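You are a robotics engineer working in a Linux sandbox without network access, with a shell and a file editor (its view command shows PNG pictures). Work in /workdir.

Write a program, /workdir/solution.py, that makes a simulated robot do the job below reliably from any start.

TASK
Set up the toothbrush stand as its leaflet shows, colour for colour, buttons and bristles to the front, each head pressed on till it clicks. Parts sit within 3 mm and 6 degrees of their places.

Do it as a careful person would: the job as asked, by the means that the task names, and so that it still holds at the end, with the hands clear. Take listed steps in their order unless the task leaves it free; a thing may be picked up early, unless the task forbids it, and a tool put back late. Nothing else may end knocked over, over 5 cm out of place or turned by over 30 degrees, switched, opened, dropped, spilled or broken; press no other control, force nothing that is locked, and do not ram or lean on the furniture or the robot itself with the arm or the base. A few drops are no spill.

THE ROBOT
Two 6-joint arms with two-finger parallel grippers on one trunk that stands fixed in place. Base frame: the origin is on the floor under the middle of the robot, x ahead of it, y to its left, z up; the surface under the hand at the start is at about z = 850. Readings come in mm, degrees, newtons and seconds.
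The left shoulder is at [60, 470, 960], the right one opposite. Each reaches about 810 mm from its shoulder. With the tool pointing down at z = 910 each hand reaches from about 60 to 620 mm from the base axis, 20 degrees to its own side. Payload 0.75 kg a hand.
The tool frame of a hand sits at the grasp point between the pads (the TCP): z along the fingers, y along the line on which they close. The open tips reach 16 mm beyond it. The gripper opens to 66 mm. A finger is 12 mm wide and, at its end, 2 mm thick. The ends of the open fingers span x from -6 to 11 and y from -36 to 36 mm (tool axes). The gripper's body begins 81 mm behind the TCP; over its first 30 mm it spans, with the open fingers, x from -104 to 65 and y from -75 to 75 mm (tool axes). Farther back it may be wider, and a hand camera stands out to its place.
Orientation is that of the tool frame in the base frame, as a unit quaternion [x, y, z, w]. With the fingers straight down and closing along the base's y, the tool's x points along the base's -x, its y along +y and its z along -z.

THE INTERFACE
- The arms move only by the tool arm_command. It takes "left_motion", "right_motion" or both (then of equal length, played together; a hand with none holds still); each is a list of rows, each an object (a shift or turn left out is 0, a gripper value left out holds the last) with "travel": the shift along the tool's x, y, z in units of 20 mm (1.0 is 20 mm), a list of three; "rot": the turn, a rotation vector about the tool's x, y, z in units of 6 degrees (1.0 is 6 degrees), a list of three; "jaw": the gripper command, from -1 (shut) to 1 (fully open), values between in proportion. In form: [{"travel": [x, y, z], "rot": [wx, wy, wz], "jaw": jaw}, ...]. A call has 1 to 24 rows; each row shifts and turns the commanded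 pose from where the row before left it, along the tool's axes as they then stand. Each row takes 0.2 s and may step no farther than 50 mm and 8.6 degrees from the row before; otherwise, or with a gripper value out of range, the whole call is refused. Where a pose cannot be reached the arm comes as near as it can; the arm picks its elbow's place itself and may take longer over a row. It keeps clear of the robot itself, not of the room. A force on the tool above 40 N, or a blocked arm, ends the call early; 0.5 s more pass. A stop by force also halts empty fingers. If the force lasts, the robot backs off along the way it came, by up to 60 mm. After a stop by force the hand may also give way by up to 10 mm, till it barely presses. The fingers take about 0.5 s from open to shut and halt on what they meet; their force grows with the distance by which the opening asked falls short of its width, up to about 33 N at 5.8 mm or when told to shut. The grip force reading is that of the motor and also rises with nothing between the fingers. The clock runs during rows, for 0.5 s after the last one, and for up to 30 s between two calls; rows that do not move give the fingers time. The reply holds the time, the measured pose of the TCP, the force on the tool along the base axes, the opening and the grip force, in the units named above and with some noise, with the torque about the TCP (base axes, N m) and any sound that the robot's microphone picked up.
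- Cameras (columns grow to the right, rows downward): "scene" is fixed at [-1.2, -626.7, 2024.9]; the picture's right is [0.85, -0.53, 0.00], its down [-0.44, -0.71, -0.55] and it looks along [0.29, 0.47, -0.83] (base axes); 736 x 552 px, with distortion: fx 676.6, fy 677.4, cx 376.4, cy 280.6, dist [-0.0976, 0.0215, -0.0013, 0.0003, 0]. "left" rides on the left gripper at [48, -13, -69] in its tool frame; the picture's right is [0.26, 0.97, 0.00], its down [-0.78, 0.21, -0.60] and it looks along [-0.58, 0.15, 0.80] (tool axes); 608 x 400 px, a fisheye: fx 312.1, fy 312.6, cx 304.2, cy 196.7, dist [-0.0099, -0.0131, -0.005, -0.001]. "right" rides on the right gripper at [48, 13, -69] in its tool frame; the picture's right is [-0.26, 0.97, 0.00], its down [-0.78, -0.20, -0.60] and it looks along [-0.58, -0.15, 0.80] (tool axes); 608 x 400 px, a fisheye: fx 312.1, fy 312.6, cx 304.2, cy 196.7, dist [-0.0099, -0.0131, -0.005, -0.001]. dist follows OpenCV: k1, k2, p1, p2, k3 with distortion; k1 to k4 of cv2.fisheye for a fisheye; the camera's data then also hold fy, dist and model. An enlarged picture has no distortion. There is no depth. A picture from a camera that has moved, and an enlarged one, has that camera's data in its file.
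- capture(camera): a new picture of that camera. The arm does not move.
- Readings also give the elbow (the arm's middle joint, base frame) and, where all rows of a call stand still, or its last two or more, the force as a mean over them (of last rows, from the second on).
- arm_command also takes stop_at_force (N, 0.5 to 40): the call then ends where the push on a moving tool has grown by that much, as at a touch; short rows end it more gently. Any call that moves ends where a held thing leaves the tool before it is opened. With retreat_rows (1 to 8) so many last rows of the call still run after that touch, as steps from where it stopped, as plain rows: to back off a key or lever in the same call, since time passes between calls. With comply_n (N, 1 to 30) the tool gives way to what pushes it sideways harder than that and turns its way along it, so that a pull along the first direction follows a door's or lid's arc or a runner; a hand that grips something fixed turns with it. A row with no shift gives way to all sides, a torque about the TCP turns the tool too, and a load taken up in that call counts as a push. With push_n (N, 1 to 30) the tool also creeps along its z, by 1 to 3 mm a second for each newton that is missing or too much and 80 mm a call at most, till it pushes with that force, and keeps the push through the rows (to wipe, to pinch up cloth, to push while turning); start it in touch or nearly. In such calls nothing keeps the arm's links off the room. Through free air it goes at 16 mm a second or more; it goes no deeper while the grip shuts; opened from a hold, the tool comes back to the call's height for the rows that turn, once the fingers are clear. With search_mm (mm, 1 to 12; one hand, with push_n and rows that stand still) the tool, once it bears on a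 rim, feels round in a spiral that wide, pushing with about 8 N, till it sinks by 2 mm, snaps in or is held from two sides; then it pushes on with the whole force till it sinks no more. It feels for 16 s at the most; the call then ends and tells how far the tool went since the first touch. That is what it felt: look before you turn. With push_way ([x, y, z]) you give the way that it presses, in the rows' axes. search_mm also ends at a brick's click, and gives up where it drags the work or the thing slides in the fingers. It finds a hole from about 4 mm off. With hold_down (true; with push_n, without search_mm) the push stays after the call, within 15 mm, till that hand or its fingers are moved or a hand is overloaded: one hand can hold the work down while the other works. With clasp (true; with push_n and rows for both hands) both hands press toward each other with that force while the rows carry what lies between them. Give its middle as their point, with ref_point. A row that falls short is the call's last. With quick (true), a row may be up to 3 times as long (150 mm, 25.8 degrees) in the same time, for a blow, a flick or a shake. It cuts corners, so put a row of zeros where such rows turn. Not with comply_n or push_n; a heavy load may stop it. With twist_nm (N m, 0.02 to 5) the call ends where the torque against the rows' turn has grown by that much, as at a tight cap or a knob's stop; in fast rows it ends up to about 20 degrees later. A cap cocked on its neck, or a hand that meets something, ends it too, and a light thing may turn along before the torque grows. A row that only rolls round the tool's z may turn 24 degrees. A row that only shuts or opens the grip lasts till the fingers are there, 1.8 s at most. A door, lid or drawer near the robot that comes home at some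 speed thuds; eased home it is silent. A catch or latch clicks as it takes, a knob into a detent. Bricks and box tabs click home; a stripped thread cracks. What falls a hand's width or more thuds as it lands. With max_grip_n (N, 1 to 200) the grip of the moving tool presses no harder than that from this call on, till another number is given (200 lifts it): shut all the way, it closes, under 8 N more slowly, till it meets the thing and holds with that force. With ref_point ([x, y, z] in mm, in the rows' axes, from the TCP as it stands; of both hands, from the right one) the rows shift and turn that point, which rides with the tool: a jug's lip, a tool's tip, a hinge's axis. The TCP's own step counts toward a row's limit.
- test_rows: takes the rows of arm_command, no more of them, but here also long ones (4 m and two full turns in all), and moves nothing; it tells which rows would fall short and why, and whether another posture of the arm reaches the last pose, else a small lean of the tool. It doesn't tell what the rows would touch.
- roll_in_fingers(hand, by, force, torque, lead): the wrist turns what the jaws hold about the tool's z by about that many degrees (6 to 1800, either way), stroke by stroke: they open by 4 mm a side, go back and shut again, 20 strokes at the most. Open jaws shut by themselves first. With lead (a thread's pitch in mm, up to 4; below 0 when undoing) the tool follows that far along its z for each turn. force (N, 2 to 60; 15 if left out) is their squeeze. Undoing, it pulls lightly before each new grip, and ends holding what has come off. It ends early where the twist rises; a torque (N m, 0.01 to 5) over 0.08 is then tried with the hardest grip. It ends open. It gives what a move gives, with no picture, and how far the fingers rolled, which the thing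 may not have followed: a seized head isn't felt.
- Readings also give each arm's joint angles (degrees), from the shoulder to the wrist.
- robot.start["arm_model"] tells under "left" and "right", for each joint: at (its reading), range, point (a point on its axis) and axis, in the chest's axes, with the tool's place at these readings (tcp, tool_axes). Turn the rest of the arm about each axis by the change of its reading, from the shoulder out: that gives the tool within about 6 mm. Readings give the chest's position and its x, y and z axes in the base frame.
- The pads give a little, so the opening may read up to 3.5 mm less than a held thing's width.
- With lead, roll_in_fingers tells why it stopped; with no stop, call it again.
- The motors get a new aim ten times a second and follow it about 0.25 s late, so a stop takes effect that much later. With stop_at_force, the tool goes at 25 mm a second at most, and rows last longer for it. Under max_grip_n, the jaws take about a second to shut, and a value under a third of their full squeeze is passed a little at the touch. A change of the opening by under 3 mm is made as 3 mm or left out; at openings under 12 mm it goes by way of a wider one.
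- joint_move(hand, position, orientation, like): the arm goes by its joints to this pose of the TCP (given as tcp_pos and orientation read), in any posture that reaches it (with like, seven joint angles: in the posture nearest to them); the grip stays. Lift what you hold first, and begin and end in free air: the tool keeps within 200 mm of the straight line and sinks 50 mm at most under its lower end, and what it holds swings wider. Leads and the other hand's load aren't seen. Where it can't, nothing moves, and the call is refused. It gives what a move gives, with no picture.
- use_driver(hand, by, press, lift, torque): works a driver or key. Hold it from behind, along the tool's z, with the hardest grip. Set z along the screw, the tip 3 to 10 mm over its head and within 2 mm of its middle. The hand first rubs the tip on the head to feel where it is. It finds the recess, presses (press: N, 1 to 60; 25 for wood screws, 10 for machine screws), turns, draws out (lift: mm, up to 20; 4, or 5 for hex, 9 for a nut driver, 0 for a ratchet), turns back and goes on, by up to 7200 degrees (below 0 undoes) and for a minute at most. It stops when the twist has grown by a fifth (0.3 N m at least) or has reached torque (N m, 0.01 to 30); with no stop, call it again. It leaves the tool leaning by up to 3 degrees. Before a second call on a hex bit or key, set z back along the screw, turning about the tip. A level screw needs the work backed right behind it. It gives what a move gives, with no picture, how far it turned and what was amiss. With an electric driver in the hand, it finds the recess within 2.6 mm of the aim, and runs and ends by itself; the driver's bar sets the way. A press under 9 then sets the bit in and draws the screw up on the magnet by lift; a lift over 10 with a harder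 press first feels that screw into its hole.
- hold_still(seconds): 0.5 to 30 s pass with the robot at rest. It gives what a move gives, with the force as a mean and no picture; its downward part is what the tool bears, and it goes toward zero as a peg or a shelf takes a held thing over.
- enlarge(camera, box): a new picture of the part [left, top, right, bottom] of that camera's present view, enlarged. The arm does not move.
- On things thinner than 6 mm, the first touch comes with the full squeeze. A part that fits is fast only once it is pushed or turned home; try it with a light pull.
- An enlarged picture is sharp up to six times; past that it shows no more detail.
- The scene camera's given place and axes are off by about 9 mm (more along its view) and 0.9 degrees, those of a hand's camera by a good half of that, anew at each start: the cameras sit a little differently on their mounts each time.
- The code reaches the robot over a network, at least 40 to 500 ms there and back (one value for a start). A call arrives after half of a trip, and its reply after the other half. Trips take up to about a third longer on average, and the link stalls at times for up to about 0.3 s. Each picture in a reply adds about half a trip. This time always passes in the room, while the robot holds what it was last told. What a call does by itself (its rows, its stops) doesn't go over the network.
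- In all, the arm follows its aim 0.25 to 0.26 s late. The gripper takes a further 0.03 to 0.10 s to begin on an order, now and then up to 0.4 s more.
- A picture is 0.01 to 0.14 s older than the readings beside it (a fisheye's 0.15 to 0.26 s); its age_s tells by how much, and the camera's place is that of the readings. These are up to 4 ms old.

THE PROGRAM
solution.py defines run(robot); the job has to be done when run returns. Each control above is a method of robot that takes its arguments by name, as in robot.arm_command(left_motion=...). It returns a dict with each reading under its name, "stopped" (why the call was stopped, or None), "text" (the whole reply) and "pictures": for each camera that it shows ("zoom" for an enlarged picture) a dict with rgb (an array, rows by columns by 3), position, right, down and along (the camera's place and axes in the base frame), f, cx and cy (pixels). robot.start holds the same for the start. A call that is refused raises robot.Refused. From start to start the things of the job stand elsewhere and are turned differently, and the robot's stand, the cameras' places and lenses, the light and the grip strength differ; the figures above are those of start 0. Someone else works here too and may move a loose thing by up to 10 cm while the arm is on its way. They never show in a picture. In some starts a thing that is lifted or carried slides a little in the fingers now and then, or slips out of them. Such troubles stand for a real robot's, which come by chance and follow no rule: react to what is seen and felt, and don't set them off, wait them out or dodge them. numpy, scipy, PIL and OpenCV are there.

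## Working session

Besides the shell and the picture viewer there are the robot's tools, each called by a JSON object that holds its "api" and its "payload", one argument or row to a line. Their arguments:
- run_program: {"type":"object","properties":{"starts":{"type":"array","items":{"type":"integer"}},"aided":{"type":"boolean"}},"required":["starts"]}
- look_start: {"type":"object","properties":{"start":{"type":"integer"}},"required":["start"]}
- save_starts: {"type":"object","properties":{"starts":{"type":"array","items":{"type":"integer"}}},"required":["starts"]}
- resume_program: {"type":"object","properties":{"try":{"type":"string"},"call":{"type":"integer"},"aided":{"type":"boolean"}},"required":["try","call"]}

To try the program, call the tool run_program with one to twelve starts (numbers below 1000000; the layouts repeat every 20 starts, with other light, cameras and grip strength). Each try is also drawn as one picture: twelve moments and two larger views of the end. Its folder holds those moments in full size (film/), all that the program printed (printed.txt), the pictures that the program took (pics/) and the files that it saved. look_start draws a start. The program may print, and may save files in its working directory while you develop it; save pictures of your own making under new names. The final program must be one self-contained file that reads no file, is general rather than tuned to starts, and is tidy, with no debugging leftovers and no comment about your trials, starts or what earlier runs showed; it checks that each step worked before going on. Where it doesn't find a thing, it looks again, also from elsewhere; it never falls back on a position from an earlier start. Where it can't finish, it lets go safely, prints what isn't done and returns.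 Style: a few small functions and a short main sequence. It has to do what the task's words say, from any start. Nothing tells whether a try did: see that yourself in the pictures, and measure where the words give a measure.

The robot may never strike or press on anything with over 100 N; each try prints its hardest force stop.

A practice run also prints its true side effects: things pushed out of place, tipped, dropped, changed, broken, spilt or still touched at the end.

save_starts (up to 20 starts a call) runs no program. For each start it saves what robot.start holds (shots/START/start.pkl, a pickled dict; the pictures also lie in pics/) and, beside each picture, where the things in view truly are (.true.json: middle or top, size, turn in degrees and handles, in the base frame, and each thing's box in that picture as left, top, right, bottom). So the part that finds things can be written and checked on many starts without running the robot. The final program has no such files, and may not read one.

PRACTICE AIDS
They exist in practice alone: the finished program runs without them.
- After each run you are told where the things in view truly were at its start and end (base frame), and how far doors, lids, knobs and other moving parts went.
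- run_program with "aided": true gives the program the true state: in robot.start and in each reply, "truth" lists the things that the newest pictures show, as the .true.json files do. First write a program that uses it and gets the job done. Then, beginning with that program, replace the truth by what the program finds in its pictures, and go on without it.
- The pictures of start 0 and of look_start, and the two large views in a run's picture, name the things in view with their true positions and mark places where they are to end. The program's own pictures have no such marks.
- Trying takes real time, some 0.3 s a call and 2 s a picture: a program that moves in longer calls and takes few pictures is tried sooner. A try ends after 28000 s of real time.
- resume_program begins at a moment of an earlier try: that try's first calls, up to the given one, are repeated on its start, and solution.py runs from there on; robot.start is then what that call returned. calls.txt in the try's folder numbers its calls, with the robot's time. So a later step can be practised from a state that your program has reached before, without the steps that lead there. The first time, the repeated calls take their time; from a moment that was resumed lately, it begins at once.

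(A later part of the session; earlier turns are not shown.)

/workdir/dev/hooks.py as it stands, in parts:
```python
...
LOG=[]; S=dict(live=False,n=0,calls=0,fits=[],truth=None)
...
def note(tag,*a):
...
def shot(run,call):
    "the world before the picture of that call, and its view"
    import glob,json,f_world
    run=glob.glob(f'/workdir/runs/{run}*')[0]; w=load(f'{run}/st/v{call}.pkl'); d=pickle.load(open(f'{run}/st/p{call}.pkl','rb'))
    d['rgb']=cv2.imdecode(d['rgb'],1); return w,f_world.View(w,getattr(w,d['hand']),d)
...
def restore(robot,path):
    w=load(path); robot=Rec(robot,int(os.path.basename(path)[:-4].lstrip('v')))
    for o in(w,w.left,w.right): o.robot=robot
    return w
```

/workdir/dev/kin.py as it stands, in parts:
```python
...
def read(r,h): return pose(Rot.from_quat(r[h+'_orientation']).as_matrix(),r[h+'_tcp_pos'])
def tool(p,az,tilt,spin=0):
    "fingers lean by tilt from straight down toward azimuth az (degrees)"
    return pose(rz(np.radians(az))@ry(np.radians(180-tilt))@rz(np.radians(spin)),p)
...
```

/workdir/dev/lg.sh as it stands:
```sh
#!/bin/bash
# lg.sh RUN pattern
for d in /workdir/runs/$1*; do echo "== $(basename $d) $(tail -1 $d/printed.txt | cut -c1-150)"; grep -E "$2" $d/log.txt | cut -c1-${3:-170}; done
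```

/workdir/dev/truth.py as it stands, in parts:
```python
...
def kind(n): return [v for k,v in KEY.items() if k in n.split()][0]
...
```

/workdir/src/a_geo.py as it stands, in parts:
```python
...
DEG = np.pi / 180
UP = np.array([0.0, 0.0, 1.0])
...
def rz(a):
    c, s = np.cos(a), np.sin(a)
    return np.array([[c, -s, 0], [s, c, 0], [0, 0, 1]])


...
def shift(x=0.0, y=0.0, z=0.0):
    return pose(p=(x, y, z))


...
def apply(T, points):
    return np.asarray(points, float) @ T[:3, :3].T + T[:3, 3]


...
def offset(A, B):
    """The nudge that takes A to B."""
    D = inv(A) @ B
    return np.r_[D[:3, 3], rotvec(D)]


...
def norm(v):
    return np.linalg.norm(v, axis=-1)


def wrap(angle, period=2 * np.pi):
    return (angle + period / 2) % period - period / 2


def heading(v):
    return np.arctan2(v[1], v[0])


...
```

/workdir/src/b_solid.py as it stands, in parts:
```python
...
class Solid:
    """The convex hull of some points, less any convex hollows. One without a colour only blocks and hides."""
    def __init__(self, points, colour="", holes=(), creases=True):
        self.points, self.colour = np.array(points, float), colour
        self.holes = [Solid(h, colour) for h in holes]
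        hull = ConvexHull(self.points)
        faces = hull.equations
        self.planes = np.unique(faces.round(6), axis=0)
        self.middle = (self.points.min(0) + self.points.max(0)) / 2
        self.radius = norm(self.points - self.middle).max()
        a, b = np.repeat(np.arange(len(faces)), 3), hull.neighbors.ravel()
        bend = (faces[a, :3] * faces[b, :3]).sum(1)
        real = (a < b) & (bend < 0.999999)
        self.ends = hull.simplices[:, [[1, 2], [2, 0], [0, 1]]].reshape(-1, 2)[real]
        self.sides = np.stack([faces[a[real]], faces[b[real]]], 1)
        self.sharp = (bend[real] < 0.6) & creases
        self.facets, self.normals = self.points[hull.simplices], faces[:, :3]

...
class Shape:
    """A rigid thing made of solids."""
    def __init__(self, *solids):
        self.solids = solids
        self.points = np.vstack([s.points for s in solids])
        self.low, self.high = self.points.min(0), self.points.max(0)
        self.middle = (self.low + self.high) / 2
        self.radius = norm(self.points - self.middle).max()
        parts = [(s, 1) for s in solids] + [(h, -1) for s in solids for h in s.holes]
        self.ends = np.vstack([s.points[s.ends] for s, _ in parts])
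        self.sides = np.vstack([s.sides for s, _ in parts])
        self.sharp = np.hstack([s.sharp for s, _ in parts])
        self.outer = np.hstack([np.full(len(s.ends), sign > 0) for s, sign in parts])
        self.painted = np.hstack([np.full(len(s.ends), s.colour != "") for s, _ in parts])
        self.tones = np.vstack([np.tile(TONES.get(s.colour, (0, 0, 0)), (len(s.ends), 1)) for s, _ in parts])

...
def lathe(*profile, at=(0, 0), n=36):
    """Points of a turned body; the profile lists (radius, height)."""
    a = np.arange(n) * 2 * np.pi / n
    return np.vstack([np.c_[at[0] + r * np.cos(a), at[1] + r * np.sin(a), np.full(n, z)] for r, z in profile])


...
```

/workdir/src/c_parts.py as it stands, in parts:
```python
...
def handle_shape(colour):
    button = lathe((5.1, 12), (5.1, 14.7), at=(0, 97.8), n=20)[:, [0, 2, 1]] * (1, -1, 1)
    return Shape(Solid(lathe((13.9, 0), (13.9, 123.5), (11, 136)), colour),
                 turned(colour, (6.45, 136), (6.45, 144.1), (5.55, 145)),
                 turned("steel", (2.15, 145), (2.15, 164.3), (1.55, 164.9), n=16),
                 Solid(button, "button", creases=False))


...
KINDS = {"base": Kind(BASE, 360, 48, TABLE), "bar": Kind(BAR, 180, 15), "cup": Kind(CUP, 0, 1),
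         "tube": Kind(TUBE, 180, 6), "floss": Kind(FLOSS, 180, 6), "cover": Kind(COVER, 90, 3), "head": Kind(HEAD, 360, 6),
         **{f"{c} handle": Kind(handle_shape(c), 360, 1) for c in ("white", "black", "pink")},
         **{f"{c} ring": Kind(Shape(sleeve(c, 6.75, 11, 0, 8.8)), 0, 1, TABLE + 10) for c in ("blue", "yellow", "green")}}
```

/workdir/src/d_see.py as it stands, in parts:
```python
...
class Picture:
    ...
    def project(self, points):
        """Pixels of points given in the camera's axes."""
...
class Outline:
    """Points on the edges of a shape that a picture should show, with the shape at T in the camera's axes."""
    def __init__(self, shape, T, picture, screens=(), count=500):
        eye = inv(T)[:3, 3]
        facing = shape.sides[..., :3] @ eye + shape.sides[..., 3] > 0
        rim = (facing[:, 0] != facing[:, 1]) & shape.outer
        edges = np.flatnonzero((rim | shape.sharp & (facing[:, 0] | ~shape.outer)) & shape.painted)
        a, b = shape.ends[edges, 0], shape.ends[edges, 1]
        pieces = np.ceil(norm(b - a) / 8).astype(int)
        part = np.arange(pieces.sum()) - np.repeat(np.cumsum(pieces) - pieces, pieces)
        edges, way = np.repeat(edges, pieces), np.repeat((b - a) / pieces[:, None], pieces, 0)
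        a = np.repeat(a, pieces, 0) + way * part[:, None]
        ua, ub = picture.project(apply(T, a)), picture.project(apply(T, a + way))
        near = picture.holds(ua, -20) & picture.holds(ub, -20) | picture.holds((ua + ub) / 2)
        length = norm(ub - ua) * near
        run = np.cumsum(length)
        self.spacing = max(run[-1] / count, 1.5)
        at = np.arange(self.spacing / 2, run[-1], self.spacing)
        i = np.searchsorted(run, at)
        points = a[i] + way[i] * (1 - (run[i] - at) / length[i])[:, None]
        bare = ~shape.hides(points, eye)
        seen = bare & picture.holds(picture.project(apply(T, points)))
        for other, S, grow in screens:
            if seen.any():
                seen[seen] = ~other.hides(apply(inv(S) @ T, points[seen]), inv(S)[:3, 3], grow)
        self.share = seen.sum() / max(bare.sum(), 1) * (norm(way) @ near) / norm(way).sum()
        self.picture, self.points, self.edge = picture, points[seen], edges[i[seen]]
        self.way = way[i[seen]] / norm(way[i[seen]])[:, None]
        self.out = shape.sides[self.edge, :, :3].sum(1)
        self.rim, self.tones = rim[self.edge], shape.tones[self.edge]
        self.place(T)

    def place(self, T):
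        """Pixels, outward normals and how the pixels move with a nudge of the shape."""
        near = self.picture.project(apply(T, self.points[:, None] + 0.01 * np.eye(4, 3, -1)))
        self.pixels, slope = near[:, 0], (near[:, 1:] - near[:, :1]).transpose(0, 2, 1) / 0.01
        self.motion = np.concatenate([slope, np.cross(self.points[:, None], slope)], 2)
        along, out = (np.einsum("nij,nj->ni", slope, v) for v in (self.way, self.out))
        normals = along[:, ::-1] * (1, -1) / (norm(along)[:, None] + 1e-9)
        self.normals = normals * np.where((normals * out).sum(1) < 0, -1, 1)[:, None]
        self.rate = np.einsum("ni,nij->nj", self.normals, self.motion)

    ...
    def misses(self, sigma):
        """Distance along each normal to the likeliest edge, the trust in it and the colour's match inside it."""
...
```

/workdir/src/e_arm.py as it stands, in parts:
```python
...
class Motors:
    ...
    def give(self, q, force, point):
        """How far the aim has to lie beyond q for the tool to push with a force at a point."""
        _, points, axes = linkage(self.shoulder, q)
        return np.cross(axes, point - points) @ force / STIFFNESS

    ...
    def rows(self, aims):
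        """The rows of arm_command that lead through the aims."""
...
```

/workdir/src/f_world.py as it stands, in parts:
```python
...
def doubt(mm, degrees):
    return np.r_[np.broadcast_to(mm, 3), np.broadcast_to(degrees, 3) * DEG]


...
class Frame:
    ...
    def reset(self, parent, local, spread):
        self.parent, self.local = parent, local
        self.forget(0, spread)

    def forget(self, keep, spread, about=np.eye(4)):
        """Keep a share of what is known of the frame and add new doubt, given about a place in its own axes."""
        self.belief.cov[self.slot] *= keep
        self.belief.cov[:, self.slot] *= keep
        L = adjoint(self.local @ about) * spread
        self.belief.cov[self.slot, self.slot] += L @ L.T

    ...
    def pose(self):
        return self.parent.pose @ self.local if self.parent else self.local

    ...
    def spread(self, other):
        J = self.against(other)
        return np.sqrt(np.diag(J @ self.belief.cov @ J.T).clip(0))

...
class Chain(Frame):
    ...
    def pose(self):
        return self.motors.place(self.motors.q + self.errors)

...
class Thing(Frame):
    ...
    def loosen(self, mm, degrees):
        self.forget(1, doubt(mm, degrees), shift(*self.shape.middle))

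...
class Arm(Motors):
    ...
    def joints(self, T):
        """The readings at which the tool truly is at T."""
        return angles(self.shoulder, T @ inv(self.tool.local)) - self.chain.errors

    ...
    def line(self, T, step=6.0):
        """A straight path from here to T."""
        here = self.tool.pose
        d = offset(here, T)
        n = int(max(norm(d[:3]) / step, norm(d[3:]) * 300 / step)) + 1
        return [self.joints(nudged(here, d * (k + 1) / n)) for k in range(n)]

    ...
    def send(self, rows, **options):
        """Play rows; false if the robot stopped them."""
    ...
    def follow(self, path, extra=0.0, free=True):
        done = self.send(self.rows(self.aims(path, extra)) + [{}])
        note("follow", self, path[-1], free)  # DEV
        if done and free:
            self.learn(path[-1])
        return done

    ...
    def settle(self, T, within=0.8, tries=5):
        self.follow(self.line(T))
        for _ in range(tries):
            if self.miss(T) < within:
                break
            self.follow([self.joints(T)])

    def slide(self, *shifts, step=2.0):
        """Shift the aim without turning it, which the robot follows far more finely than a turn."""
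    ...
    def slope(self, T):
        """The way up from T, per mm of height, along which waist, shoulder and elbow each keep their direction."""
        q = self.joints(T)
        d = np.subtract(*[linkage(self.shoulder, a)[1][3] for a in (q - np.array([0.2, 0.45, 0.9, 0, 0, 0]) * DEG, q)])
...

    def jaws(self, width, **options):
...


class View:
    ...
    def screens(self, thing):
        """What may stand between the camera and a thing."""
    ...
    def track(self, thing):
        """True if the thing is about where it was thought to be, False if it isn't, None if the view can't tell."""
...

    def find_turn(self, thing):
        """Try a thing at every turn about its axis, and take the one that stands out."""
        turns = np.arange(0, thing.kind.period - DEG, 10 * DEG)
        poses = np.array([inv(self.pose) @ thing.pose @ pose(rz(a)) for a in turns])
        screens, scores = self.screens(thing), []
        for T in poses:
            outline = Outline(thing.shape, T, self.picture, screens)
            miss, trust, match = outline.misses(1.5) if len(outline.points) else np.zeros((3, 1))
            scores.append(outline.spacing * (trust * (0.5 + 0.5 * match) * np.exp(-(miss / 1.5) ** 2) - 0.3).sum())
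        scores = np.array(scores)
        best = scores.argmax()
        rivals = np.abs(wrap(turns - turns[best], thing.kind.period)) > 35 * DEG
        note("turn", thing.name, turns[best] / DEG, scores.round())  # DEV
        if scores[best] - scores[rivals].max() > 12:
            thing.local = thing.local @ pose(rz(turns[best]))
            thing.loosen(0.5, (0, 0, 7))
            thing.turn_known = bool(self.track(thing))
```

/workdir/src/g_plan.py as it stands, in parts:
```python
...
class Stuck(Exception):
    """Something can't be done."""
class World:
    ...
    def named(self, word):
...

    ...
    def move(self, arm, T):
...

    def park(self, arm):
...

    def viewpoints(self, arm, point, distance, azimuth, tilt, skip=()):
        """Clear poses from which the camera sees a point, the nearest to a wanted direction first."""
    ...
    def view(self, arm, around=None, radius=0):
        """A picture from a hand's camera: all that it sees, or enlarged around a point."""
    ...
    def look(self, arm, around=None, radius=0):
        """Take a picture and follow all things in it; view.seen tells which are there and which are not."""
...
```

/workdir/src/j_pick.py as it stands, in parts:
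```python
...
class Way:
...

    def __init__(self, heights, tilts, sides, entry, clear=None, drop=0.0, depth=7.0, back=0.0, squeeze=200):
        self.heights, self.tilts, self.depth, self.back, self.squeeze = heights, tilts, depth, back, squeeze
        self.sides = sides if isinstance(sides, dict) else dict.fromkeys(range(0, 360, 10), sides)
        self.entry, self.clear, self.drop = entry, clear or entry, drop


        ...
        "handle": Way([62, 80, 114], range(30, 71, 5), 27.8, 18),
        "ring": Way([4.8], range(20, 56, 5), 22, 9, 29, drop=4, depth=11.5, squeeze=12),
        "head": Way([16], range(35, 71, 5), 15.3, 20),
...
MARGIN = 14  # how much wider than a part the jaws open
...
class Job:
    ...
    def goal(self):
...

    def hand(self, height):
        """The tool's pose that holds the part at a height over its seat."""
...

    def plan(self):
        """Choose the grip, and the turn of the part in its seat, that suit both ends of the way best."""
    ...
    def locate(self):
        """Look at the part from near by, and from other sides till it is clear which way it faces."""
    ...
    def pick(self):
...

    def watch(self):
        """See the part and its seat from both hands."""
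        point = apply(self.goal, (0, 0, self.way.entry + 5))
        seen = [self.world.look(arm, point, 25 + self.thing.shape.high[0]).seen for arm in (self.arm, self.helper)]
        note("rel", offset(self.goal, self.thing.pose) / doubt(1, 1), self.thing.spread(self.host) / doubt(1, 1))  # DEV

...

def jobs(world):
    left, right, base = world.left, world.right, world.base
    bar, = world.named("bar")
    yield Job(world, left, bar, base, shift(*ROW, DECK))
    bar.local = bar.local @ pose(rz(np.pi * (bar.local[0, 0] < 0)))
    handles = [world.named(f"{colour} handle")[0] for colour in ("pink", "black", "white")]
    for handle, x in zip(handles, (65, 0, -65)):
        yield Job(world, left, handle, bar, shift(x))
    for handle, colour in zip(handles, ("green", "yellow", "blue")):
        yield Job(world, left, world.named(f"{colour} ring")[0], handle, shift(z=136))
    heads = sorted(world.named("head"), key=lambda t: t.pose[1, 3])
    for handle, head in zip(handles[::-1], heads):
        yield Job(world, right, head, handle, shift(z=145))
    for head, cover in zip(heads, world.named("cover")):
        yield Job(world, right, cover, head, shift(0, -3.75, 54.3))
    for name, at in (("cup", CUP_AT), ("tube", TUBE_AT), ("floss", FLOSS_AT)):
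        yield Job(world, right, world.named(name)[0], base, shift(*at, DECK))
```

View /workdir/tmp/m.png

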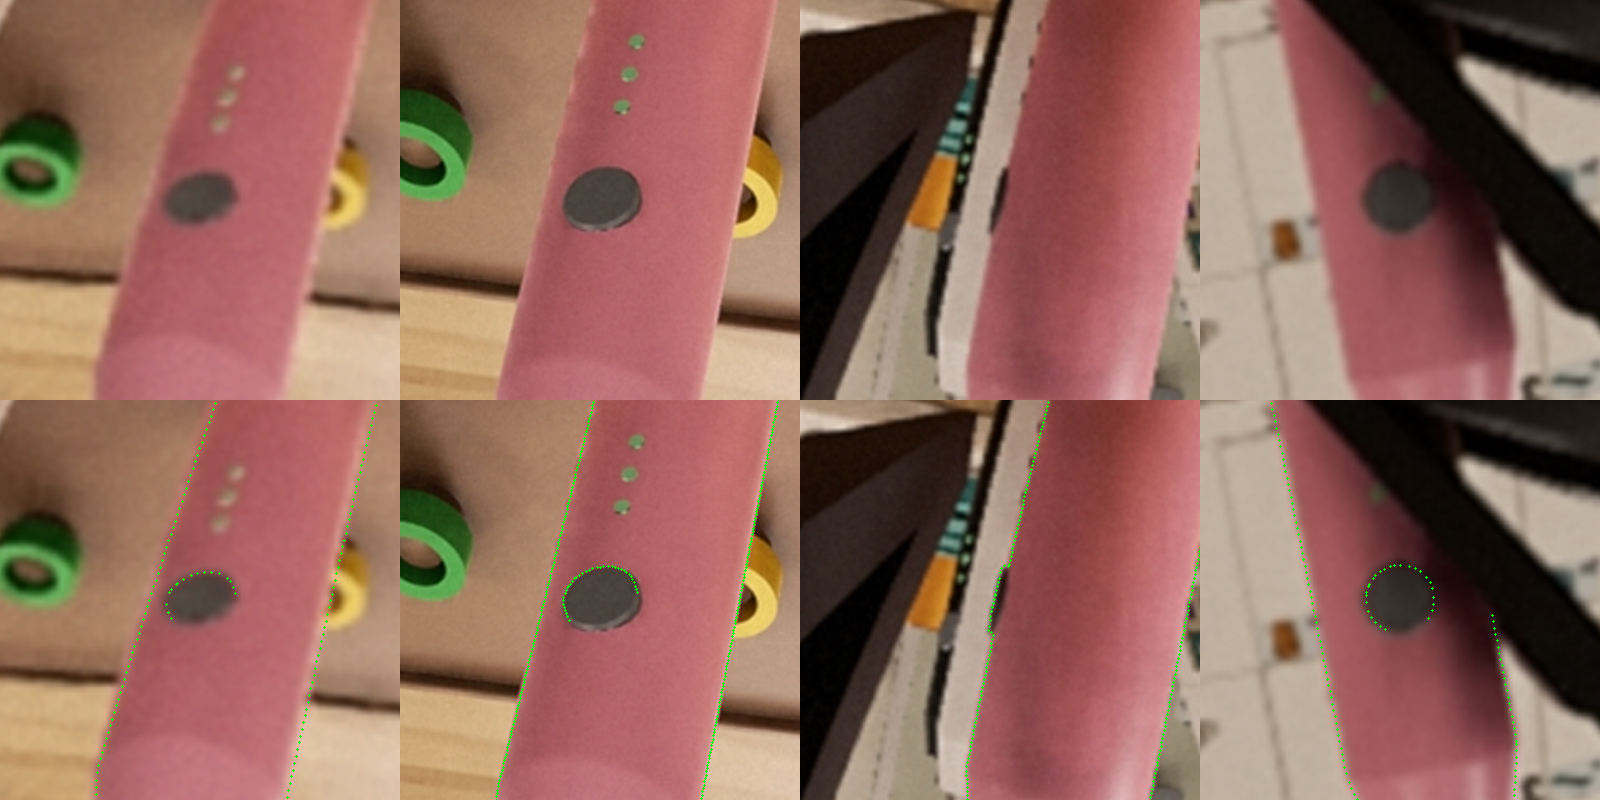

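```bash
cd /workdir; python - <<'E'
s=open('src/j_pick.py').read()
a=s.index("    def watch(self):"); b=s.index("def jobs(world)")
s=s[:a]+'''    def off(self):
        """Where the part's foot is, from its seat."""
        return self.thing.pose[:3, 3] - self.goal[:3, 3]

    def funnel(self, height):
        """Where the foot should be at a height: on a slope that leads into the fit."""
        aside = self.arm.slope(self.hand(self.way.entry))[:2] * max(height - self.way.entry - 1, 0)
        return np.r_[aside * min(1, self.way.play / (norm(aside) + 1e-9)), height]

    def over(self, height):
        return shift(*self.funnel(height)) @ self.hand(0)

    def watch(self, close):
        """See the part and its seat from both hands."""
        self.arm.tool.forget(0.7, doubt(0.8, 0.3))
        self.thing.loosen(*((0.3, (0.8, 0.8, 0.3)) if close else (1.5, 2.5)))
        self.host.loosen(0.2, 0.2)
        around = apply(self.goal, (0, 0, self.way.entry + 5)) if close else None
        for arm in (self.arm, self.helper):
            self.world.look(arm, around, 25 + self.thing.shape.high[0])
        note("rel", offset(self.goal, self.thing.pose) / doubt(1, 1))  # DEV

    def bring(self):
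        world, arm, way = self.world, self.arm, self.way
        world.move(arm, self.over(way.clear + 22))
        azimuth = heading(arm.tool.pose[:, 2]) + arm.side * np.pi / 2
        for T in itertools.islice(world.viewpoints(self.helper, apply(self.goal, (0, 0, way.entry)), 250, azimuth, 45 * DEG, [self.thing, self.host]), 1):
            world.move(self.helper, T)

    def lower(self, height, step, patience):
        """Come down to a height in steps; false if the part stays behind by more than patience."""
        lag, trace = 0, []
        while self.off()[2] > height and lag < patience:
            now = self.off()
            aside = (self.funnel(now[2] - step) - self.funnel(now[2]) + 0.6 * (self.funnel(now[2]) - now)) * (1, 1, 0)
            self.arm.slide(aside * (now[2] > self.way.entry - 4) - step * UP)
            lag = max(lag + step + self.off()[2] - now[2], 0) * (now[2] < self.way.entry + 2.5)
            trace.append(rz(-self.arm.q[0]) @ self.off() - self.way.entry * UP)  # DEV
        note("lower", *trace)  # DEV
        return self.off()[2] <= height

    def enter(self):
        arm, way = self.arm, self.way
        for attempt in range(8):
            self.watch(False)
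            arm.follow(arm.line(self.over(way.clear + 8), 3) * (way.clear > way.entry))
            arm.follow(arm.line(self.over(way.entry + 8), 3))
            self.watch(True)
            if self.lower(way.entry - 3.3, 2.5, 8):
                self.lower(way.drop + 0.5, 4, 10)
                note("down", attempt, offset(self.goal, self.thing.pose) / doubt(1, 1), arm.force)  # DEV
                return
            arm.follow(arm.line(self.over(way.entry + 20)))
        raise Stuck(f"the {self.thing.name} doesn't go in")

    def press(self):
        """Push straight down, harder and harder, till it clicks."""
        arm, q = self.arm, self.arm.q
        point, aim, trim = self.thing.pose[:3, 3], self.arm.aim, np.zeros(6)
        start = arm.tool.pose
        for force in (5, 10, 15, 20, 25, 29):
            here = shift(z=arm.tool.pose[2, 3] - start[2, 3]) @ start
            trim += 0.7 * (arm.joints(here) - arm.q)
            arm.send(arm.rows(np.linspace(arm.aim, aim + arm.give(q, -force * UP, point) + trim, 4)[1:]) + [{}])
            note("press", force, offset(self.goal, self.thing.pose) / doubt(1, 1), arm.force, arm.width)  # DEV
            if "click" in arm.heard:
                break
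        clicked = "click" in arm.heard
        arm.send(arm.rows(np.linspace(arm.aim, arm.q - arm.sag(arm.q) + arm.bias, 6)[1:]) + [{}])
        return clicked

    def release(self):
        world, arm, thing = self.world, self.arm, self.thing
        arm.follow([arm.q], free=False)
        arm.jaws(self.width + MARGIN)
        thing.reset(self.host, self.seat, doubt(1.5, 2.5))
        arm.held, thing.placed = None, True
        arm.follow(arm.line(arm.tool.pose @ shift(z=-50)))
        self.host.loosen(0.3, 0.5)
        world.look(arm)
        world.look(self.helper, thing.middle, thing.shape.radius + 15)
        note("END", thing.name, offset(self.goal, thing.pose) / doubt(1, 1))  # DEV
        world.park(self.helper)

    def do(self):
        self.locate()
        self.plan()
        self.pick()
        self.bring()
        self.enter()
        if self.thing.name == "head":
            self.press()
        self.release()
        note("mark", self.world, self.thing.name)  # DEV


'''+s[b:]
s=s.replace("back=0.0, squeeze=200):","back=0.0, squeeze=200, play=8):").replace("self.entry, self.clear, self.drop = entry, clear or entry, drop","self.entry, self.clear, self.drop, self.play = entry, clear or entry, drop, play")
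s=s.replace("depth=11.5, squeeze=12)","depth=11.5, squeeze=12, play=2)")
s=s.replace("            arm.follow(arm.line(self.over(way.clear + 8), 3) * (way.clear > way.entry))\n","            if way.clear > way.entry + 8:\n                arm.settle(self.over(way.clear + 5), 1.5)\n")
s=s.replace("    for head, cover in zip(heads, world.named(\"cover\")):","    for head, cover in zip(heads, world.named(\"cover\")):")
open('src/j_pick.py','w').write(s)
s=open('src/b_solid.py').read()
s=s.replace("        self.facets, self.normals =","        self.round = len(self.points) > 8 and np.allclose(np.cov(self.points[:, :2].T), self.points[:, 0] @ self.points[:, 0] / (len(self.points) - 1) * np.eye(2))\n        self.facets, self.normals =")
s=s.replace("        self.painted =","        self.round = np.hstack([np.full(len(s.ends), s.round) for s, _ in parts])\n        self.painted =")
open('src/b_solid.py','w').write(s)
s=open('src/d_see.py').read()
s=s.replace("self.rim, self.tones = rim[self.edge], shape.tones[self.edge]","self.rim, self.tones, self.round = rim[self.edge], shape.tones[self.edge], shape.round[self.edge]")
s=s.replace("        along, out = (np.einsum","        self.motion[self.round, :, 5] = 0\n        along, out = (np.einsum")
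open('src/d_see.py','w').write(s)
s=open('src/c_parts.py').read()
s=s.replace("Solid(lathe((13.9, 0), (13.9, 123.5), (11, 136)), colour)","Solid(lathe((13, 0), (13.9, 0.9), (13.9, 123.5), (11, 136)), colour)")
open('src/c_parts.py','w').write(s)
E
python - <<'E'
import sys; sys.path[:0]=['/workdir/dev','/workdir/src']
import hooks
from j_pick import *
for n,k in KINDS.items(): print(n,[int(s.round) for s in k.shape.solids],end='; ')
E
cat > solution.py <<'E'
import os; os.environ['OMP_NUM_THREADS']=os.environ['OPENBLAS_NUM_THREADS']='1'
import sys; sys.path[:0]=['/workdir/dev','/workdir/src']
import hooks,pickle
from j_pick import *
def run(robot):
    w=hooks.restore(robot,'/workdir/runs/035_start4/st/132.pkl')
    for j in jobs(w):
        if not j.thing.placed:
            if j.arm is w.right and w.left.tool.pose[1,3]<400: w.park(w.left)
            j.do()
E
```

```text
base [0, 0, 0, 0, 1, 0, 1, 0]; bar [0]; cup [1]; tube [1, 1, 0, 0]; floss [0]; cover [0]; head [1, 1, 0, 0, 0]; white handle [1, 1, 1, 0]; black handle [1, 1, 1, 0]; pink handle [1, 1, 1, 0]; blue ring [1]; yellow ring [1]; green ring [1]; 
```

{"api": "resume_program", "payload": {
  "try": "035_start4",
  "call": 132
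}}

```text
start 4: the program crashed; ended at 530 s after 91 calls; force stops 0; side effects: none; picture: runs/038_start4/film.png
truly, at the start (base frame, mm): toothbrush stand base middle [444.0, -1.0, 869.0], turned 111.0 degrees; brush holder bar middle [360.0, 281.0, 864.0], turned -89.0 degrees; white toothbrush handle middle [434.0, 273.0, 937.0], turned -64.0 degrees; blue ring middle [512.0, 206.0, 865.0], turned -89.0 degrees; bristle cover middle [397.0, -409.0, 867.0], turned -27.0 degrees; black toothbrush handle middle [436.0, 205.0, 937.0], turned -119.0 degrees; yellow ring middle [509.0, 342.0, 865.0], turned -89.0 degrees; bristle cover middle [545.0, -213.0, 867.0], turned -149.0 degrees; pink toothbrush handle middle [433.0, 341.0, 937.0], turned -79.0 degrees; green ring middle [510.0, 274.0, 865.0], turned -89.0 degrees; bristle cover middle [457.0, -405.0, 867.0], turned -172.0 degrees; rinse cup middle [453.0, -223.0, 895.0], turned -54.0 degrees; mint toothpaste tube middle [568.0, -333.0, 917.0], turned -144.0 degrees; purple floss box middle [496.0, -360.0, 879.0], turned 26.0 degrees; sonic brush head middle [373.0, -231.0, 893.0], turned -107.0 degrees; sonic brush head middle [376.0, -292.0, 893.0], turned -72.0 degrees
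truly, at the end (base frame, mm): toothbrush stand base middle [406.0, -13.0, 869.0], turned -86.0 degrees; brush holder bar middle [434.0, -11.0, 881.0], turned -86.0 degrees; white toothbrush handle middle [434.0, 273.0, 937.0], turned -64.0 degrees; blue ring middle [511.0, 206.0, 865.0], turned -89.0 degrees; bristle cover middle [397.0, -409.0, 867.0], turned -27.0 degrees; black toothbrush handle middle [434.0, -11.0, 954.0], turned -83.0 degrees; yellow ring middle [508.0, 342.0, 865.0], turned -89.0 degrees; bristle cover middle [545.0, -213.0, 867.0], turned -149.0 degrees; pink toothbrush handle middle [439.0, -76.0, 954.0], turned -78.0 degrees; green ring middle [510.0, 274.0, 865.0], turned -89.0 degrees; bristle cover middle [457.0, -405.0, 867.0], turned -172.0 degrees; rinse cup middle [453.0, -223.0, 895.0], turned -54.0 degrees; mint toothpaste tube middle [568.0, -333.0, 917.0], turned -144.0 degrees; purple floss box middle [496.0, -360.0, 879.0], turned 26.0 degrees; sonic brush head middle [373.0, -231.0, 893.0], turned -107.0 degrees; sonic brush head middle [376.0, -292.0, 893.0], turned -72.0 degrees
Traceback (most recent call last):
  File "solution.py", line 10, in run
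    j.do()
    ~~~~^^
  File "/workdir/src/j_pick.py", line 201, in do
    self.locate()
    ~~~~~~~~~~~^^
  File "/workdir/src/j_pick.py", line 97, in locate
    raise Stuck(f"it isn't clear which way the {thing.name} faces")
g_plan.Stuck: it isn't clear which way the white handle faces
```

```bash
cd /workdir; dev/lg.sh 038 "plan|grip|held|rel|lower|down|END|press|!!|rest|MARK" 200
```

```text
== 038_start4 g_plan.Stuck: it isn't clear which way the white handle faces
[136] plan pink handle 0.2 (((0, 62, 50, 0), (1, 62, 50, 0)), 0)
[145] grip 26.9 27.8
[147] held [-0.4  0.3 -0.1  0.1  0.2 -1.1]
[153] rel [ 2.2 -4.9 33.9 -0.   0.3  0.7]
[156] rel [-0.7 -4.  25.8 -1.1  0.1  0.1]
[160] lower [-2.8 -2.3  4.2] [-1.8 -0.3 -0.9] [-1.6 -0.4 -3.3] [-1.  -0.1 -5.5]
[164] lower [ 0.4  0.  -7.4] [ 2.3  0.5 -8.3] [ 3.5 -0.2 -8.1] [ 4.4 -0.7 -8. ]
[164] down 0 [ 3.8  2.2 10.1 -1.2 -0.9  0.1] [0.2 0.7 5.5]
[169] END pink handle [ 0.4  0.7  0.7  0.9 -0.4  1.9]
[171] MARK pink handle cpu 5
[175] plan black handle 2.5 (((0, 114, 65, 100), (1, 114, 65, 100)), 0)
[185] grip 26.6 27.8
[187] held [ 1.   1.4 -2.4  1.  -0.4 -1.7]
[192] rel [-2.  -7.6 41.2 -0.2 -0.3 -0.7]
[195] rel [-2.1 -2.1 24.5  0.   0.   1. ]
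[199] lower [-0.3  0.   3.9] [0.3 0.  2.7] [0.6 0.1 2.4] [-1.2  0.3 -5. ]
[205] lower [-1.1  0.4 -8.5] [ -1.1   1.1 -13.3] [ -1.1   0.9 -16.9] [ -0.5   2.9 -17. ] [ -0.5   4.1 -16.9] [ -0.5   4.8 -16.7]
[205] down 0 [-1.9  4.5  1.3  1.8 -0.1  1.2] [ 0.4 -4.9  8. ]
[210] END black handle [-1.3  1.2  0.4  0.8 -0.3  0. ]
[211] MARK black handle cpu 11
```

```bash
cd /workdir; export OMP_NUM_THREADS=1 OPENBLAS_NUM_THREADS=1; grep -E "turn|view" runs/038_start4/log.txt | cut -c1-200 | sed -n '1,14p;24,40p'; cat > tmp/h2.py <<'E'
import sys; sys.path[:0]=['/workdir/dev','/workdir/src']
import hooks
from j_pick import *
ims=[]
for run,c,n in eval(sys.argv[1]):
    w,v=hooks.shot(run,c); t=w.named(n)[0]
    print(c,heading(t.pose[:,0])/DEG,t.spread(None)/doubt(1,1),end=' '); print(v.track(t),heading(t.pose[:,0])/DEG,t.spread(None)[5]/DEG)
    P=apply(inv(v.pose)@t.pose,[(0,-14,98)])[0]; u=v.picture.project(P); r=v.picture.focal[0]*30/norm(P); k=150/r
    M=np.array([[k,0,150-k*u[0]],[0,k,150-k*u[1]]]); im=cv2.warpAffine(v.picture.rgb[...,::-1],M,(300,300),flags=cv2.INTER_CUBIC); im2=im.copy()
    o=Outline(t.shape,inv(v.pose)@t.pose,v.picture,v.screens(t),900)
    for p in o.pixels: cv2.circle(im2,tuple((M@[*p,1]).round().astype(int)),1,(0,255,0),-1)
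    ims.append(np.vstack([im,im2]))
cv2.imwrite('tmp/m.png',np.hstack(ims))
E
ls runs/038_start4/st | grep p | grep -v v | tr '\n' ' '
```

```text
[135] view 1 l whitH .89/.86/s.5/z1 blacH .58/.63/s.7/z2 pinkH .67/.82/s.9/z1 blueR .96/.45/s.4/z0 yellR .75/.40/s.4/z1 greeR .85/.73/s1.0/z1
[136] view 2 l whitH .85/.77/s.5/z3 blacH .48/.20/s.1/z1 pinkH .72/.78/s1.0/z1 blueR 1.00/.37/s.3/z1 yellR .81/.35/s.4/z1 greeR .91/.76/s1.0/z0
[136] turn pink handle 0.0 [440. 401. 389. 374. 383. 372. 379. 385. 399. 397. 408. 404. 406. 408. 411. 403. 407. 407. 402. 409. 408. 412. 395. 401. 383. 378. 374. 375. 374. 388. 388. 388. 389. 393. 39
[140] view 3 l pinkH .72/.78/s1.0/z0 base .99/.84/s.1/z1 bar .36/.04/s.1/z0 whitH .79/.76/s.6/z2 blacH .87/.73/s.4/z0 pinkH .85/.75/s.9/z2 blueR .79/.75/s1.0/z1 yellR .98/.24/s1.0/z1 greeR .81/.67/s1.
[142] view 4 l base .87/.76/s.0/z1 whitH .85/.79/s.5/z1 blacH .85/.76/s.3/z0 pinkH .78/.71/s.9/z1 blueR .70/.65/s.8/z0 yellR .98/.31/s1.0/z1 greeR .84/.64/s1.0/z1
[147] view 5 l base .71/.83/s.3/z1 whitH .82/.50/s.2/z0 blacH .87/.28/s.2/z1 pinkH .86/.55/s.7/z1 blueR .84/.79/s.6/z1 yellR .94/.42/s1.0/z1 greeR .97/.52/s1.0/z1
[152] view 6 l base .98/.86/s.0/z0 bar .96/.82/s.0/z1 pinkH .88/.54/s.7/z0 tube .60/.40/s.2/z1 cup .98/.02/s.1/z0 head .88/.78/s.9/z1 head .86/.73/s.5/z0 head .93/.80/s.2/z0 cove 1.00/.87/s.3/z0 cove 
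[153] view 7 r base .84/.79/s.5/z1 bar .85/.54/s.7/z2 pinkH .68/.81/s.9/z1 tube .72/.55/s.2/z0 cup .57/.69/s.8/z1 head .89/.93/s1.0/z1 head .84/.79/s1.0/z0 head .87/.84/s1.0/z0 flos .88/.81/s.9/z0 cov
[155] view 8 l base .69/.68/s.0/z1 bar .87/.79/s.1/z1 pinkH .95/.76/s.2/z2 tube .75/.14/s.1/z1 cove .84/.82/s1.0/z1
[156] view 9 r base .61/.73/s.1/z3 bar .94/.65/s.2/z3 pinkH .75/.67/s.2/z4
[168] view 10 l base .98/.79/s.0/z0 bar .79/.63/s.0/z0 pinkH .92/.77/s.8/z1 tube .77/.79/s.7/z3 cup .72/.01/s.1/z0 head .89/.81/s.8/z2 head .82/.70/s.5/z1 head .82/.76/s.2/z0 cove .77/.80/s1.0/z0
[169] view 11 r base .69/.81/s.4/z1 bar .99/.67/s.6/z2 pinkH .90/.79/s.9/z2 cove .79/.78/s1.0/z1
[174] view 12 l base .84/.71/s.1/z0 bar .97/.26/s.5/z2 whitH .61/.85/s.7/z1 blacH .69/.65/s.9/z1 pinkH .90/.80/s.3/z0 blueR .86/.61/s.4/z0 yellR .82/.14/s1.0/z1 greeR .81/.07/s.2/z0
[175] view 13 l whitH .69/.78/s.8/z3 blacH .78/.44/s1.0/z4 blueR .89/.66/s.4/z2 greeR .83/.18/s.2/z1
[210] view 22 r base .86/.84/s.5/z2 bar .94/.20/s.5/z1 whitH .49/.66/s1.0/z1 blacH .87/.80/s.6/z2 pinkH .85/.85/s.9/z1
[214] view 23 l bar .95/.45/s.3/z0 whitH .73/.88/s.9/z1 blacH 1.00/.76/s.2/z3 blueR .79/.85/s1.0/z0 yellR .82/.14/s1.0/z1 greeR .92/.59/s.3/z0
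[215] view 24 l whitH .76/.83/s1.0/z2 blueR .88/.88/s1.0/z4 yellR .98/.15/s1.0/z1 greeR .96/.65/s.4/z1
[215] turn white handle 110.0 [537. 525. 511. 509. 490. 505. 508. 524. 530. 530. 529. 541. 532. 533. 522. 530. 534. 538. 536. 538. 536. 537. 535. 519. 505. 503. 505. 500. 519. 520. 522. 511. 515. 521.
[218] view 25 l base .78/.83/s.7/z1 bar .89/.87/s.5/z1 whitH .83/.86/s.9/z1 yellR .88/.65/s1.0/z1 greeR .80/.76/s1.0/z1
[219] view 26 l base .93/.59/s.1/z3 bar .98/.89/s.2/z1 whitH .81/.77/s1.0/z2 blueR .86/.03/s.1/z0 yellR 1.00/.67/s.2/z2 greeR .90/.80/s1.0/z2
[219] turn white handle 10.0 [344. 365. 353. 354. 353. 349. 359. 354. 355. 354. 355. 358. 353. 354. 363. 355. 357. 347. 346. 349. 354. 344. 348. 354. 347. 347. 343. 341. 340. 327. 329. 335. 345. 349. 
[222] view 27 l whitH .66/.90/s.9/z1 blueR .88/.43/s1.0/z1 yellR .80/.19/s1.0/z0 greeR .83/.26/s.9/z0
[223] view 28 l whitH .72/.82/s1.0/z2 blueR .96/.44/s1.0/z3 yellR .91/.15/s1.0/z1 greeR .95/.31/s.9/z1
[223] turn white handle 0.0 [429. 408. 405. 403. 411. 403. 408. 401. 402. 406. 414. 422. 422. 425. 418. 426. 422. 427. 426. 423. 417. 425. 420. 422. 420. 406. 415. 407. 407. 410. 414. 400. 414. 412. 4
171.pkl 211.pkl p135.pkl p136.pkl p140.pkl p142.pkl p147.pkl p152.pkl p153.pkl p155.pkl p156.pkl p168.pkl p169.pkl p174.pkl p175.pkl p179.pkl p181.pkl p187.pkl p191.pkl p192.pkl p194.pkl p195.pkl p209.pkl p210.pkl p214.pkl p215.pkl p218.pkl p219.pkl p222.pkl p223.pkl 
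```

```bash
cd /workdir; export OMP_NUM_THREADS=1 OPENBLAS_NUM_THREADS=1; python tmp/h2.py "[('038',169,'pink h'),('038',210,'pink h'),('038',210,'black h'),('038',175,'black h'),('038',215,'white h'),('038',223,'white h')]"
```

```text
169 -84.91257331035949 [1.  0.8 0.4 0.2 0.5 2. ] True -83.17122625535711 1.4212088457187972
210 -82.98341325177448 [0.6 0.9 0.5 0.4 0.3 1.2] True -82.95775012345305 1.1861856760068863
210 -85.6743346837939 [0.8 1.3 0.5 0.6 0.2 1. ] True -85.79146625977664 1.0115050454386063
175 -88.40344511558243 [0.6 0.6 0.3 0.1 0.1 1.7] True -88.34585289541803 1.279379849486466
215 -65.35788893040402 [0.6 0.6 0.3 0.1 0.1 0.4] True -65.36051373527056 0.4264077617819215
223 -65.32305520628472 [0.6 0.6 0.3 0.1 0.1 0.4] True -65.28071900965351 0.3927754701437624
```

View /workdir/tmp/m.png

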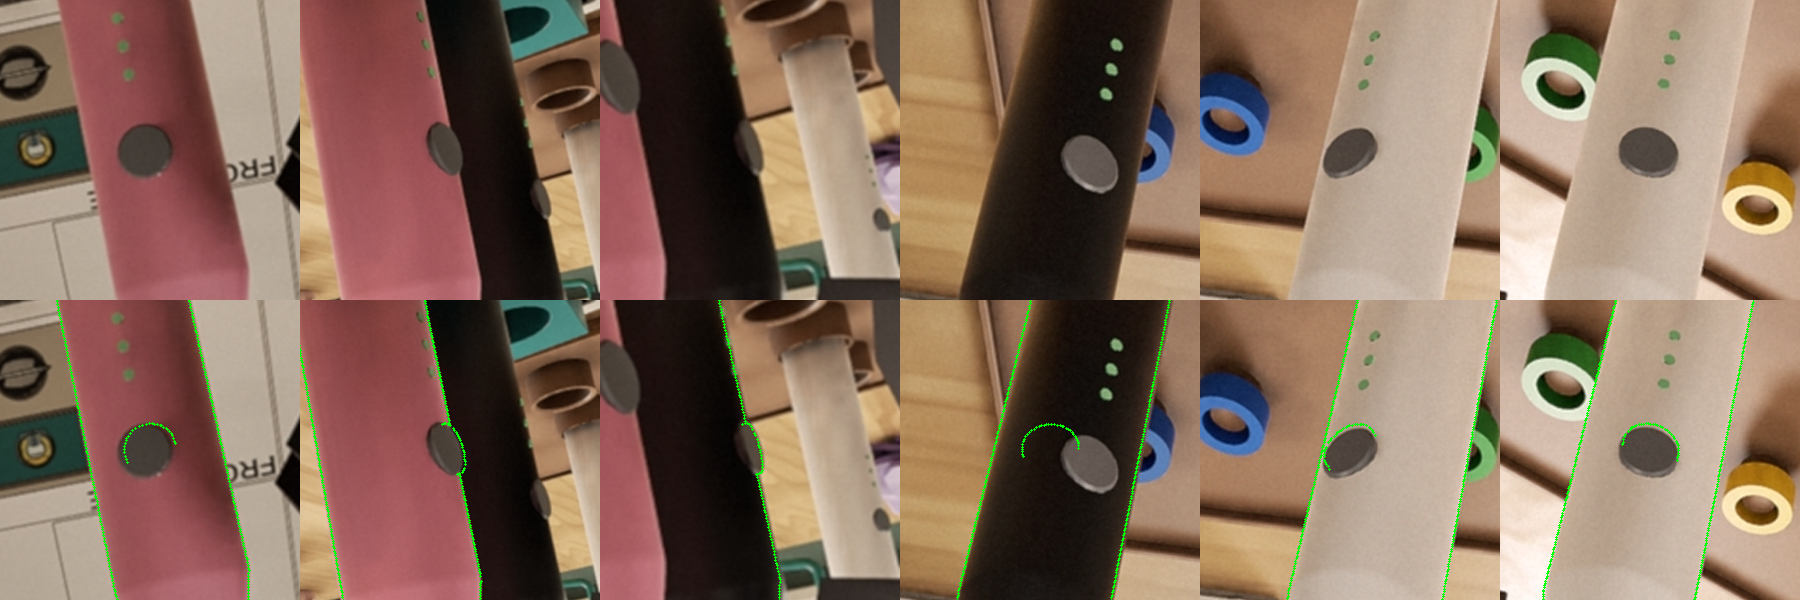

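```bash
cd /workdir; export OMP_NUM_THREADS=1 OPENBLAS_NUM_THREADS=1; python - <<'E'
s=open('src/c_parts.py').read()
s=s.replace("lathe((5.1, 12), (5.1, 14.7), at","lathe((5.1, 13.9), (5.1, 14.7), at")
open('src/c_parts.py','w').write(s)
s=open('src/f_world.py').read()
a=s.index("    def find_turn(self")
s=s[:a]+'''    def find_turn(self, thing):
        """Try a thing at every turn about its axis, and take the one that stands out."""
        turns = np.arange(0, thing.kind.period - DEG, 5 * DEG)
        T = inv(self.pose) @ thing.pose
        screens, scale, scores = self.screens(thing), self.picture.focal[0] / norm(apply(T, thing.shape.middle)), []
        for turn in turns:
            outline = Outline(thing.shape, T @ pose(rz(turn)), self.picture, screens)
            miss, trust, _ = outline.misses(1 + 0.3 * scale) if len(outline.points) else np.zeros((3, 0))
            fit = trust * np.exp(-(miss / (0.7 + 0.3 * scale)) ** 2) - 0.3
            scores.append(fit[~outline.round].sum() * outline.spacing / scale)
        scores = np.array(scores)
        best = scores.argmax()
        rivals = np.abs(wrap(turns - turns[best], thing.kind.period)) > 35 * DEG
        note("turn", thing.name, turns[best] / DEG, scores[best], scores[rivals].max())  # DEV
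        if scores[best] - scores[rivals].max() > 5:
            thing.local = thing.local @ pose(rz(turns[best]))
            thing.loosen(0.2, (0, 0, 5))
            thing.turn_known = bool(self.track(thing))
'''
open('src/f_world.py','w').write(s)
E
cat > tmp/h3.py <<'E'
import sys; sys.path[:0]=['/workdir/dev','/workdir/src']
import hooks,time
from j_pick import *
for run,c,n in eval(sys.argv[1]):
    w,v=hooks.shot(run,c)
    for t in w.named(n):
        if not v.track(t): continue
        a=heading(t.pose[:,0])/DEG; hooks.LOG.clear(); t0=time.time(); t.turn_known=False; v.find_turn(t)
        print(c,t.name,int(v.picture.focal[0]),'%.0f'%a,[np.round(l[2:],1) for l in hooks.LOG if l[0]=='turn'][0],t.turn_known,'%.1f %.1f  %.1fs'%(heading(t.pose[:,0])/DEG,t.spread(None)[5]/DEG,time.time()-t0))
E
python tmp/h3.py "[('038',169,'pink h'),('038',210,'handle'),('038',175,'black h'),('038',174,'black h'),('038',214,'white h'),('038',215,'white h'),('038',219,'white h'),('038',223,'white h'),('038',153,'head'),('038',153,'pink h'),('038',192,'head')]"
```

```text
169 pink handle 540 -81 [ 5.  14.4  5.3] True -78.1 0.6  0.5s
210 black handle 550 -86 [ 5.  11.4  5.2] True -83.5 1.7  0.4s
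210 pink handle 550 -83 [10.  16.4  4.7] True -71.8 0.8  0.5s
175 black handle 697 -88 [330.   14.9   3.6] True -117.2 0.7  0.4s
174 black handle 312 -89 [335.   12.2   6.4] True -113.4 1.4  0.3s
214 white handle 312 -65 [ 0.  15.9  8.5] True -65.1 1.5  0.3s
215 white handle 668 -65 [5.  9.  5.2] False -65.4 0.4  0.4s
219 white handle 684 -65 [ 5.  10.1  4.1] True -58.6 1.2  0.5s
223 white handle 684 -65 [0.  9.  2.4] True -63.1 0.7  0.4s
153 head 312 -104 [ 0.  54.4 26.3] True -102.9 1.7  0.3s
153 head 312 -72 [355.   49.8  26.4] True -76.3 3.5  0.3s
153 head 312 -44 [ 0.  48.2 35.5] True -44.5 3.5  0.2s
153 pink handle 312 -84 [ 5.  17.9  4.9] True -80.5 1.1  0.4s
```

```bash
cd /workdir; export OMP_NUM_THREADS=1 OPENBLAS_NUM_THREADS=1; python - <<'E'
s=open('src/c_parts.py').read()
a=s.index("    button = lathe("); b=s.index("    return Shape(Solid(lathe((13, 0)")
s=s[:a]+'''    button = [(x, -y, z) for x, z, _ in lathe((5.05, 0), at=(0, 98), n=20) for y in (np.sqrt(14 ** 2 - x ** 2), 14.7)]
'''+s[b:]
open('src/c_parts.py','w').write(s)
E
cat > tmp/h4.py <<'E'
import sys; sys.path[:0]=['/workdir/dev','/workdir/src']
import hooks,time
from j_pick import *
C=[('038',169,'pink',-78),('038',210,'pink',-78),('038',210,'black',-83),('038',175,'black',-119),('038',174,'black',-119),('038',214,'white',-64),('038',215,'white',-64),('038',219,'white',-64),('038',223,'white',-64),('035',136,'pink',-79),('035',135,'pink',-79),('035',140,'pink',-79)]
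for r,d,zc in ((5.05,14.7,98),(5.05,14.4,98),(5.05,15,98),(4.9,14.7,98),(5.05,14.7,97.5)):
  out=[]
  for run,c,n,tr in C:
    w,v=hooks.shot(run,c); t=w.named(n+' h')[0]; so=t.shape.solids
    t.shape=Shape(*so[:3],Solid([(x,-y,z) for x,z,_ in lathe((r,0),at=(0,zc),n=20) for y in (np.sqrt(196-x*x),d)],'button',creases=False))
    v.track(t); hooks.LOG.clear(); t.turn_known=False; v.find_turn(t); l=[l for l in hooks.LOG if l[0]=='turn'][0]
    out.append('%5.1f(%2.0f/%d)'%(heading(t.pose[:,0])/DEG-tr,l[3],l[4]))
  print(r,d,zc,*out)
E
python tmp/h4.py
```

```text
5.05 14.7 98  -0.2(13/2)   1.6(17/3)   0.8(13/4)  -1.6(14/3)   4.9(11/4)   0.2(16/5)  -0.1(10/2)  -1.3( 6/3)  -1.2(11/1)   1.2(19/2)   2.0(19/1)  -0.2( 8/3)
5.05 14.4 98   0.1(12/3)  -0.1(13/4)   0.4( 9/3)  30.5(10/6)  30.8( 9/5)   0.2(18/7)  -0.8(16/3)  -1.3( 9/4)   1.8(16/1)   1.8(17/3)   1.9(19/3)   0.0( 9/4)
5.05 15 98  -0.2(15/2)   3.6(14/1)   0.5(13/4)  -0.6(15/3)   2.9(12/3)   0.4(13/3)  -1.4( 7/3)  -1.3( 4/3)   2.4( 8/1)  -0.7(18/2)   1.0(18/2)  -0.1( 4/4)
4.9 14.7 98  -0.4(14/2)   3.7(14/4)   1.6(14/4)   3.2(12/3)  30.7( 8/3)  -0.1(18/5)  -1.5(12/3)  -1.4( 8/3)   1.7(14/1)   1.4(15/2)   1.7(19/1)  -0.2( 8/3)
5.05 14.7 97.5   0.2(13/2)   2.3(12/4)   1.1(14/6)   2.3(16/2)   4.1(11/4)   0.3(13/6)   2.6( 9/2)  -1.3( 6/3)  -1.3( 7/1)   0.3(16/2)   2.0(20/1)  -0.2( 7/4)
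```

```bash
cd /workdir; python - <<'E'
s=open('src/j_pick.py').read()
s=s.replace("self.lower(way.drop + 0.5, 4, 10)","self.lower(way.drop + 2.5, 3.5, 7)")
s=s.replace('''        world.look(self.helper, thing.middle, thing.shape.radius + 15)
''','''        view = world.look(self.helper, thing.middle, thing.shape.radius + 15)
        if thing.kind.period > 6:
            view.find_turn(thing)
''')
open('src/j_pick.py','w').write(s)
E
sed -i 's#035_start4/st/132#038_start4/st/211#' solution.py
```

```text
(no output)
```

{"api": "resume_program", "payload": {
  "try": "038_start4",
  "call": 211
}}

```text
start 4: the program crashed; ended at 1525 s after 537 calls; force stops 0; side effects: teeth cover is still touched; picture: runs/039_start4/film.png
truly, at the start (base frame, mm): toothbrush stand base middle [444.0, -1.0, 869.0], turned 111.0 degrees; brush holder bar middle [360.0, 281.0, 864.0], turned -89.0 degrees; white toothbrush handle middle [434.0, 273.0, 937.0], turned -64.0 degrees; blue ring middle [512.0, 206.0, 865.0], turned -89.0 degrees; bristle cover middle [397.0, -409.0, 867.0], turned -27.0 degrees; black toothbrush handle middle [436.0, 205.0, 937.0], turned -119.0 degrees; yellow ring middle [509.0, 342.0, 865.0], turned -89.0 degrees; bristle cover middle [545.0, -213.0, 867.0], turned -149.0 degrees; pink toothbrush handle middle [433.0, 341.0, 937.0], turned -79.0 degrees; green ring middle [510.0, 274.0, 865.0], turned -89.0 degrees; bristle cover middle [457.0, -405.0, 867.0], turned -172.0 degrees; rinse cup middle [453.0, -223.0, 895.0], turned -54.0 degrees; mint toothpaste tube middle [568.0, -333.0, 917.0], turned -144.0 degrees; purple floss box middle [496.0, -360.0, 879.0], turned 26.0 degrees; sonic brush head middle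 [373.0, -231.0, 893.0], turned -107.0 degrees; sonic brush head middle [376.0, -292.0, 893.0], turned -72.0 degrees
truly, at the end (base frame, mm): toothbrush stand base middle [406.0, -13.0, 869.0], turned -86.0 degrees; brush holder bar middle [434.0, -11.0, 881.0], turned -86.0 degrees; white toothbrush handle middle [429.0, 54.0, 954.0], turned -85.0 degrees; blue ring middle [429.0, 53.0, 1012.0], turned -172.0 degrees; bristle cover middle [431.0, -9.0, 1083.0], turned 7.0 degrees; black toothbrush handle middle [434.0, -11.0, 954.0], turned -82.0 degrees; yellow ring middle [434.0, -11.0, 1012.0], turned -62.0 degrees; bristle cover middle [429.0, -80.0, 1126.0], turned -9.0 degrees; pink toothbrush handle middle [439.0, -75.0, 954.0], turned -84.0 degrees; green ring middle [439.0, -75.0, 1012.0], turned -53.0 degrees; bristle cover middle [426.0, 54.0, 1083.0], turned -173.0 degrees; rinse cup middle [453.0, -223.0, 895.0], turned -54.0 degrees; mint toothpaste tube middle [568.0, -333.0, 917.0], turned -144.0 degrees; purple floss box middle [496.0, -360.0, 879.0], turned 26.0 degrees; sonic brush head middle [437.0, -75.0, 1055.0], turned -84.0 degrees; sonic brush head middle [433.0, -11.0, 1055.0], turned -86.0 degrees
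Traceback (most recent call last):
  File "solution.py", line 10, in run
    j.do()
    ~~~~^^
  File "/workdir/src/j_pick.py", line 207, in do
    self.enter()
    ~~~~~~~~~~^^
  File "/workdir/src/j_pick.py", line 169, in enter
    raise Stuck(f"the {self.thing.name} doesn't go in")
g_plan.Stuck: the cover doesn't go in
```

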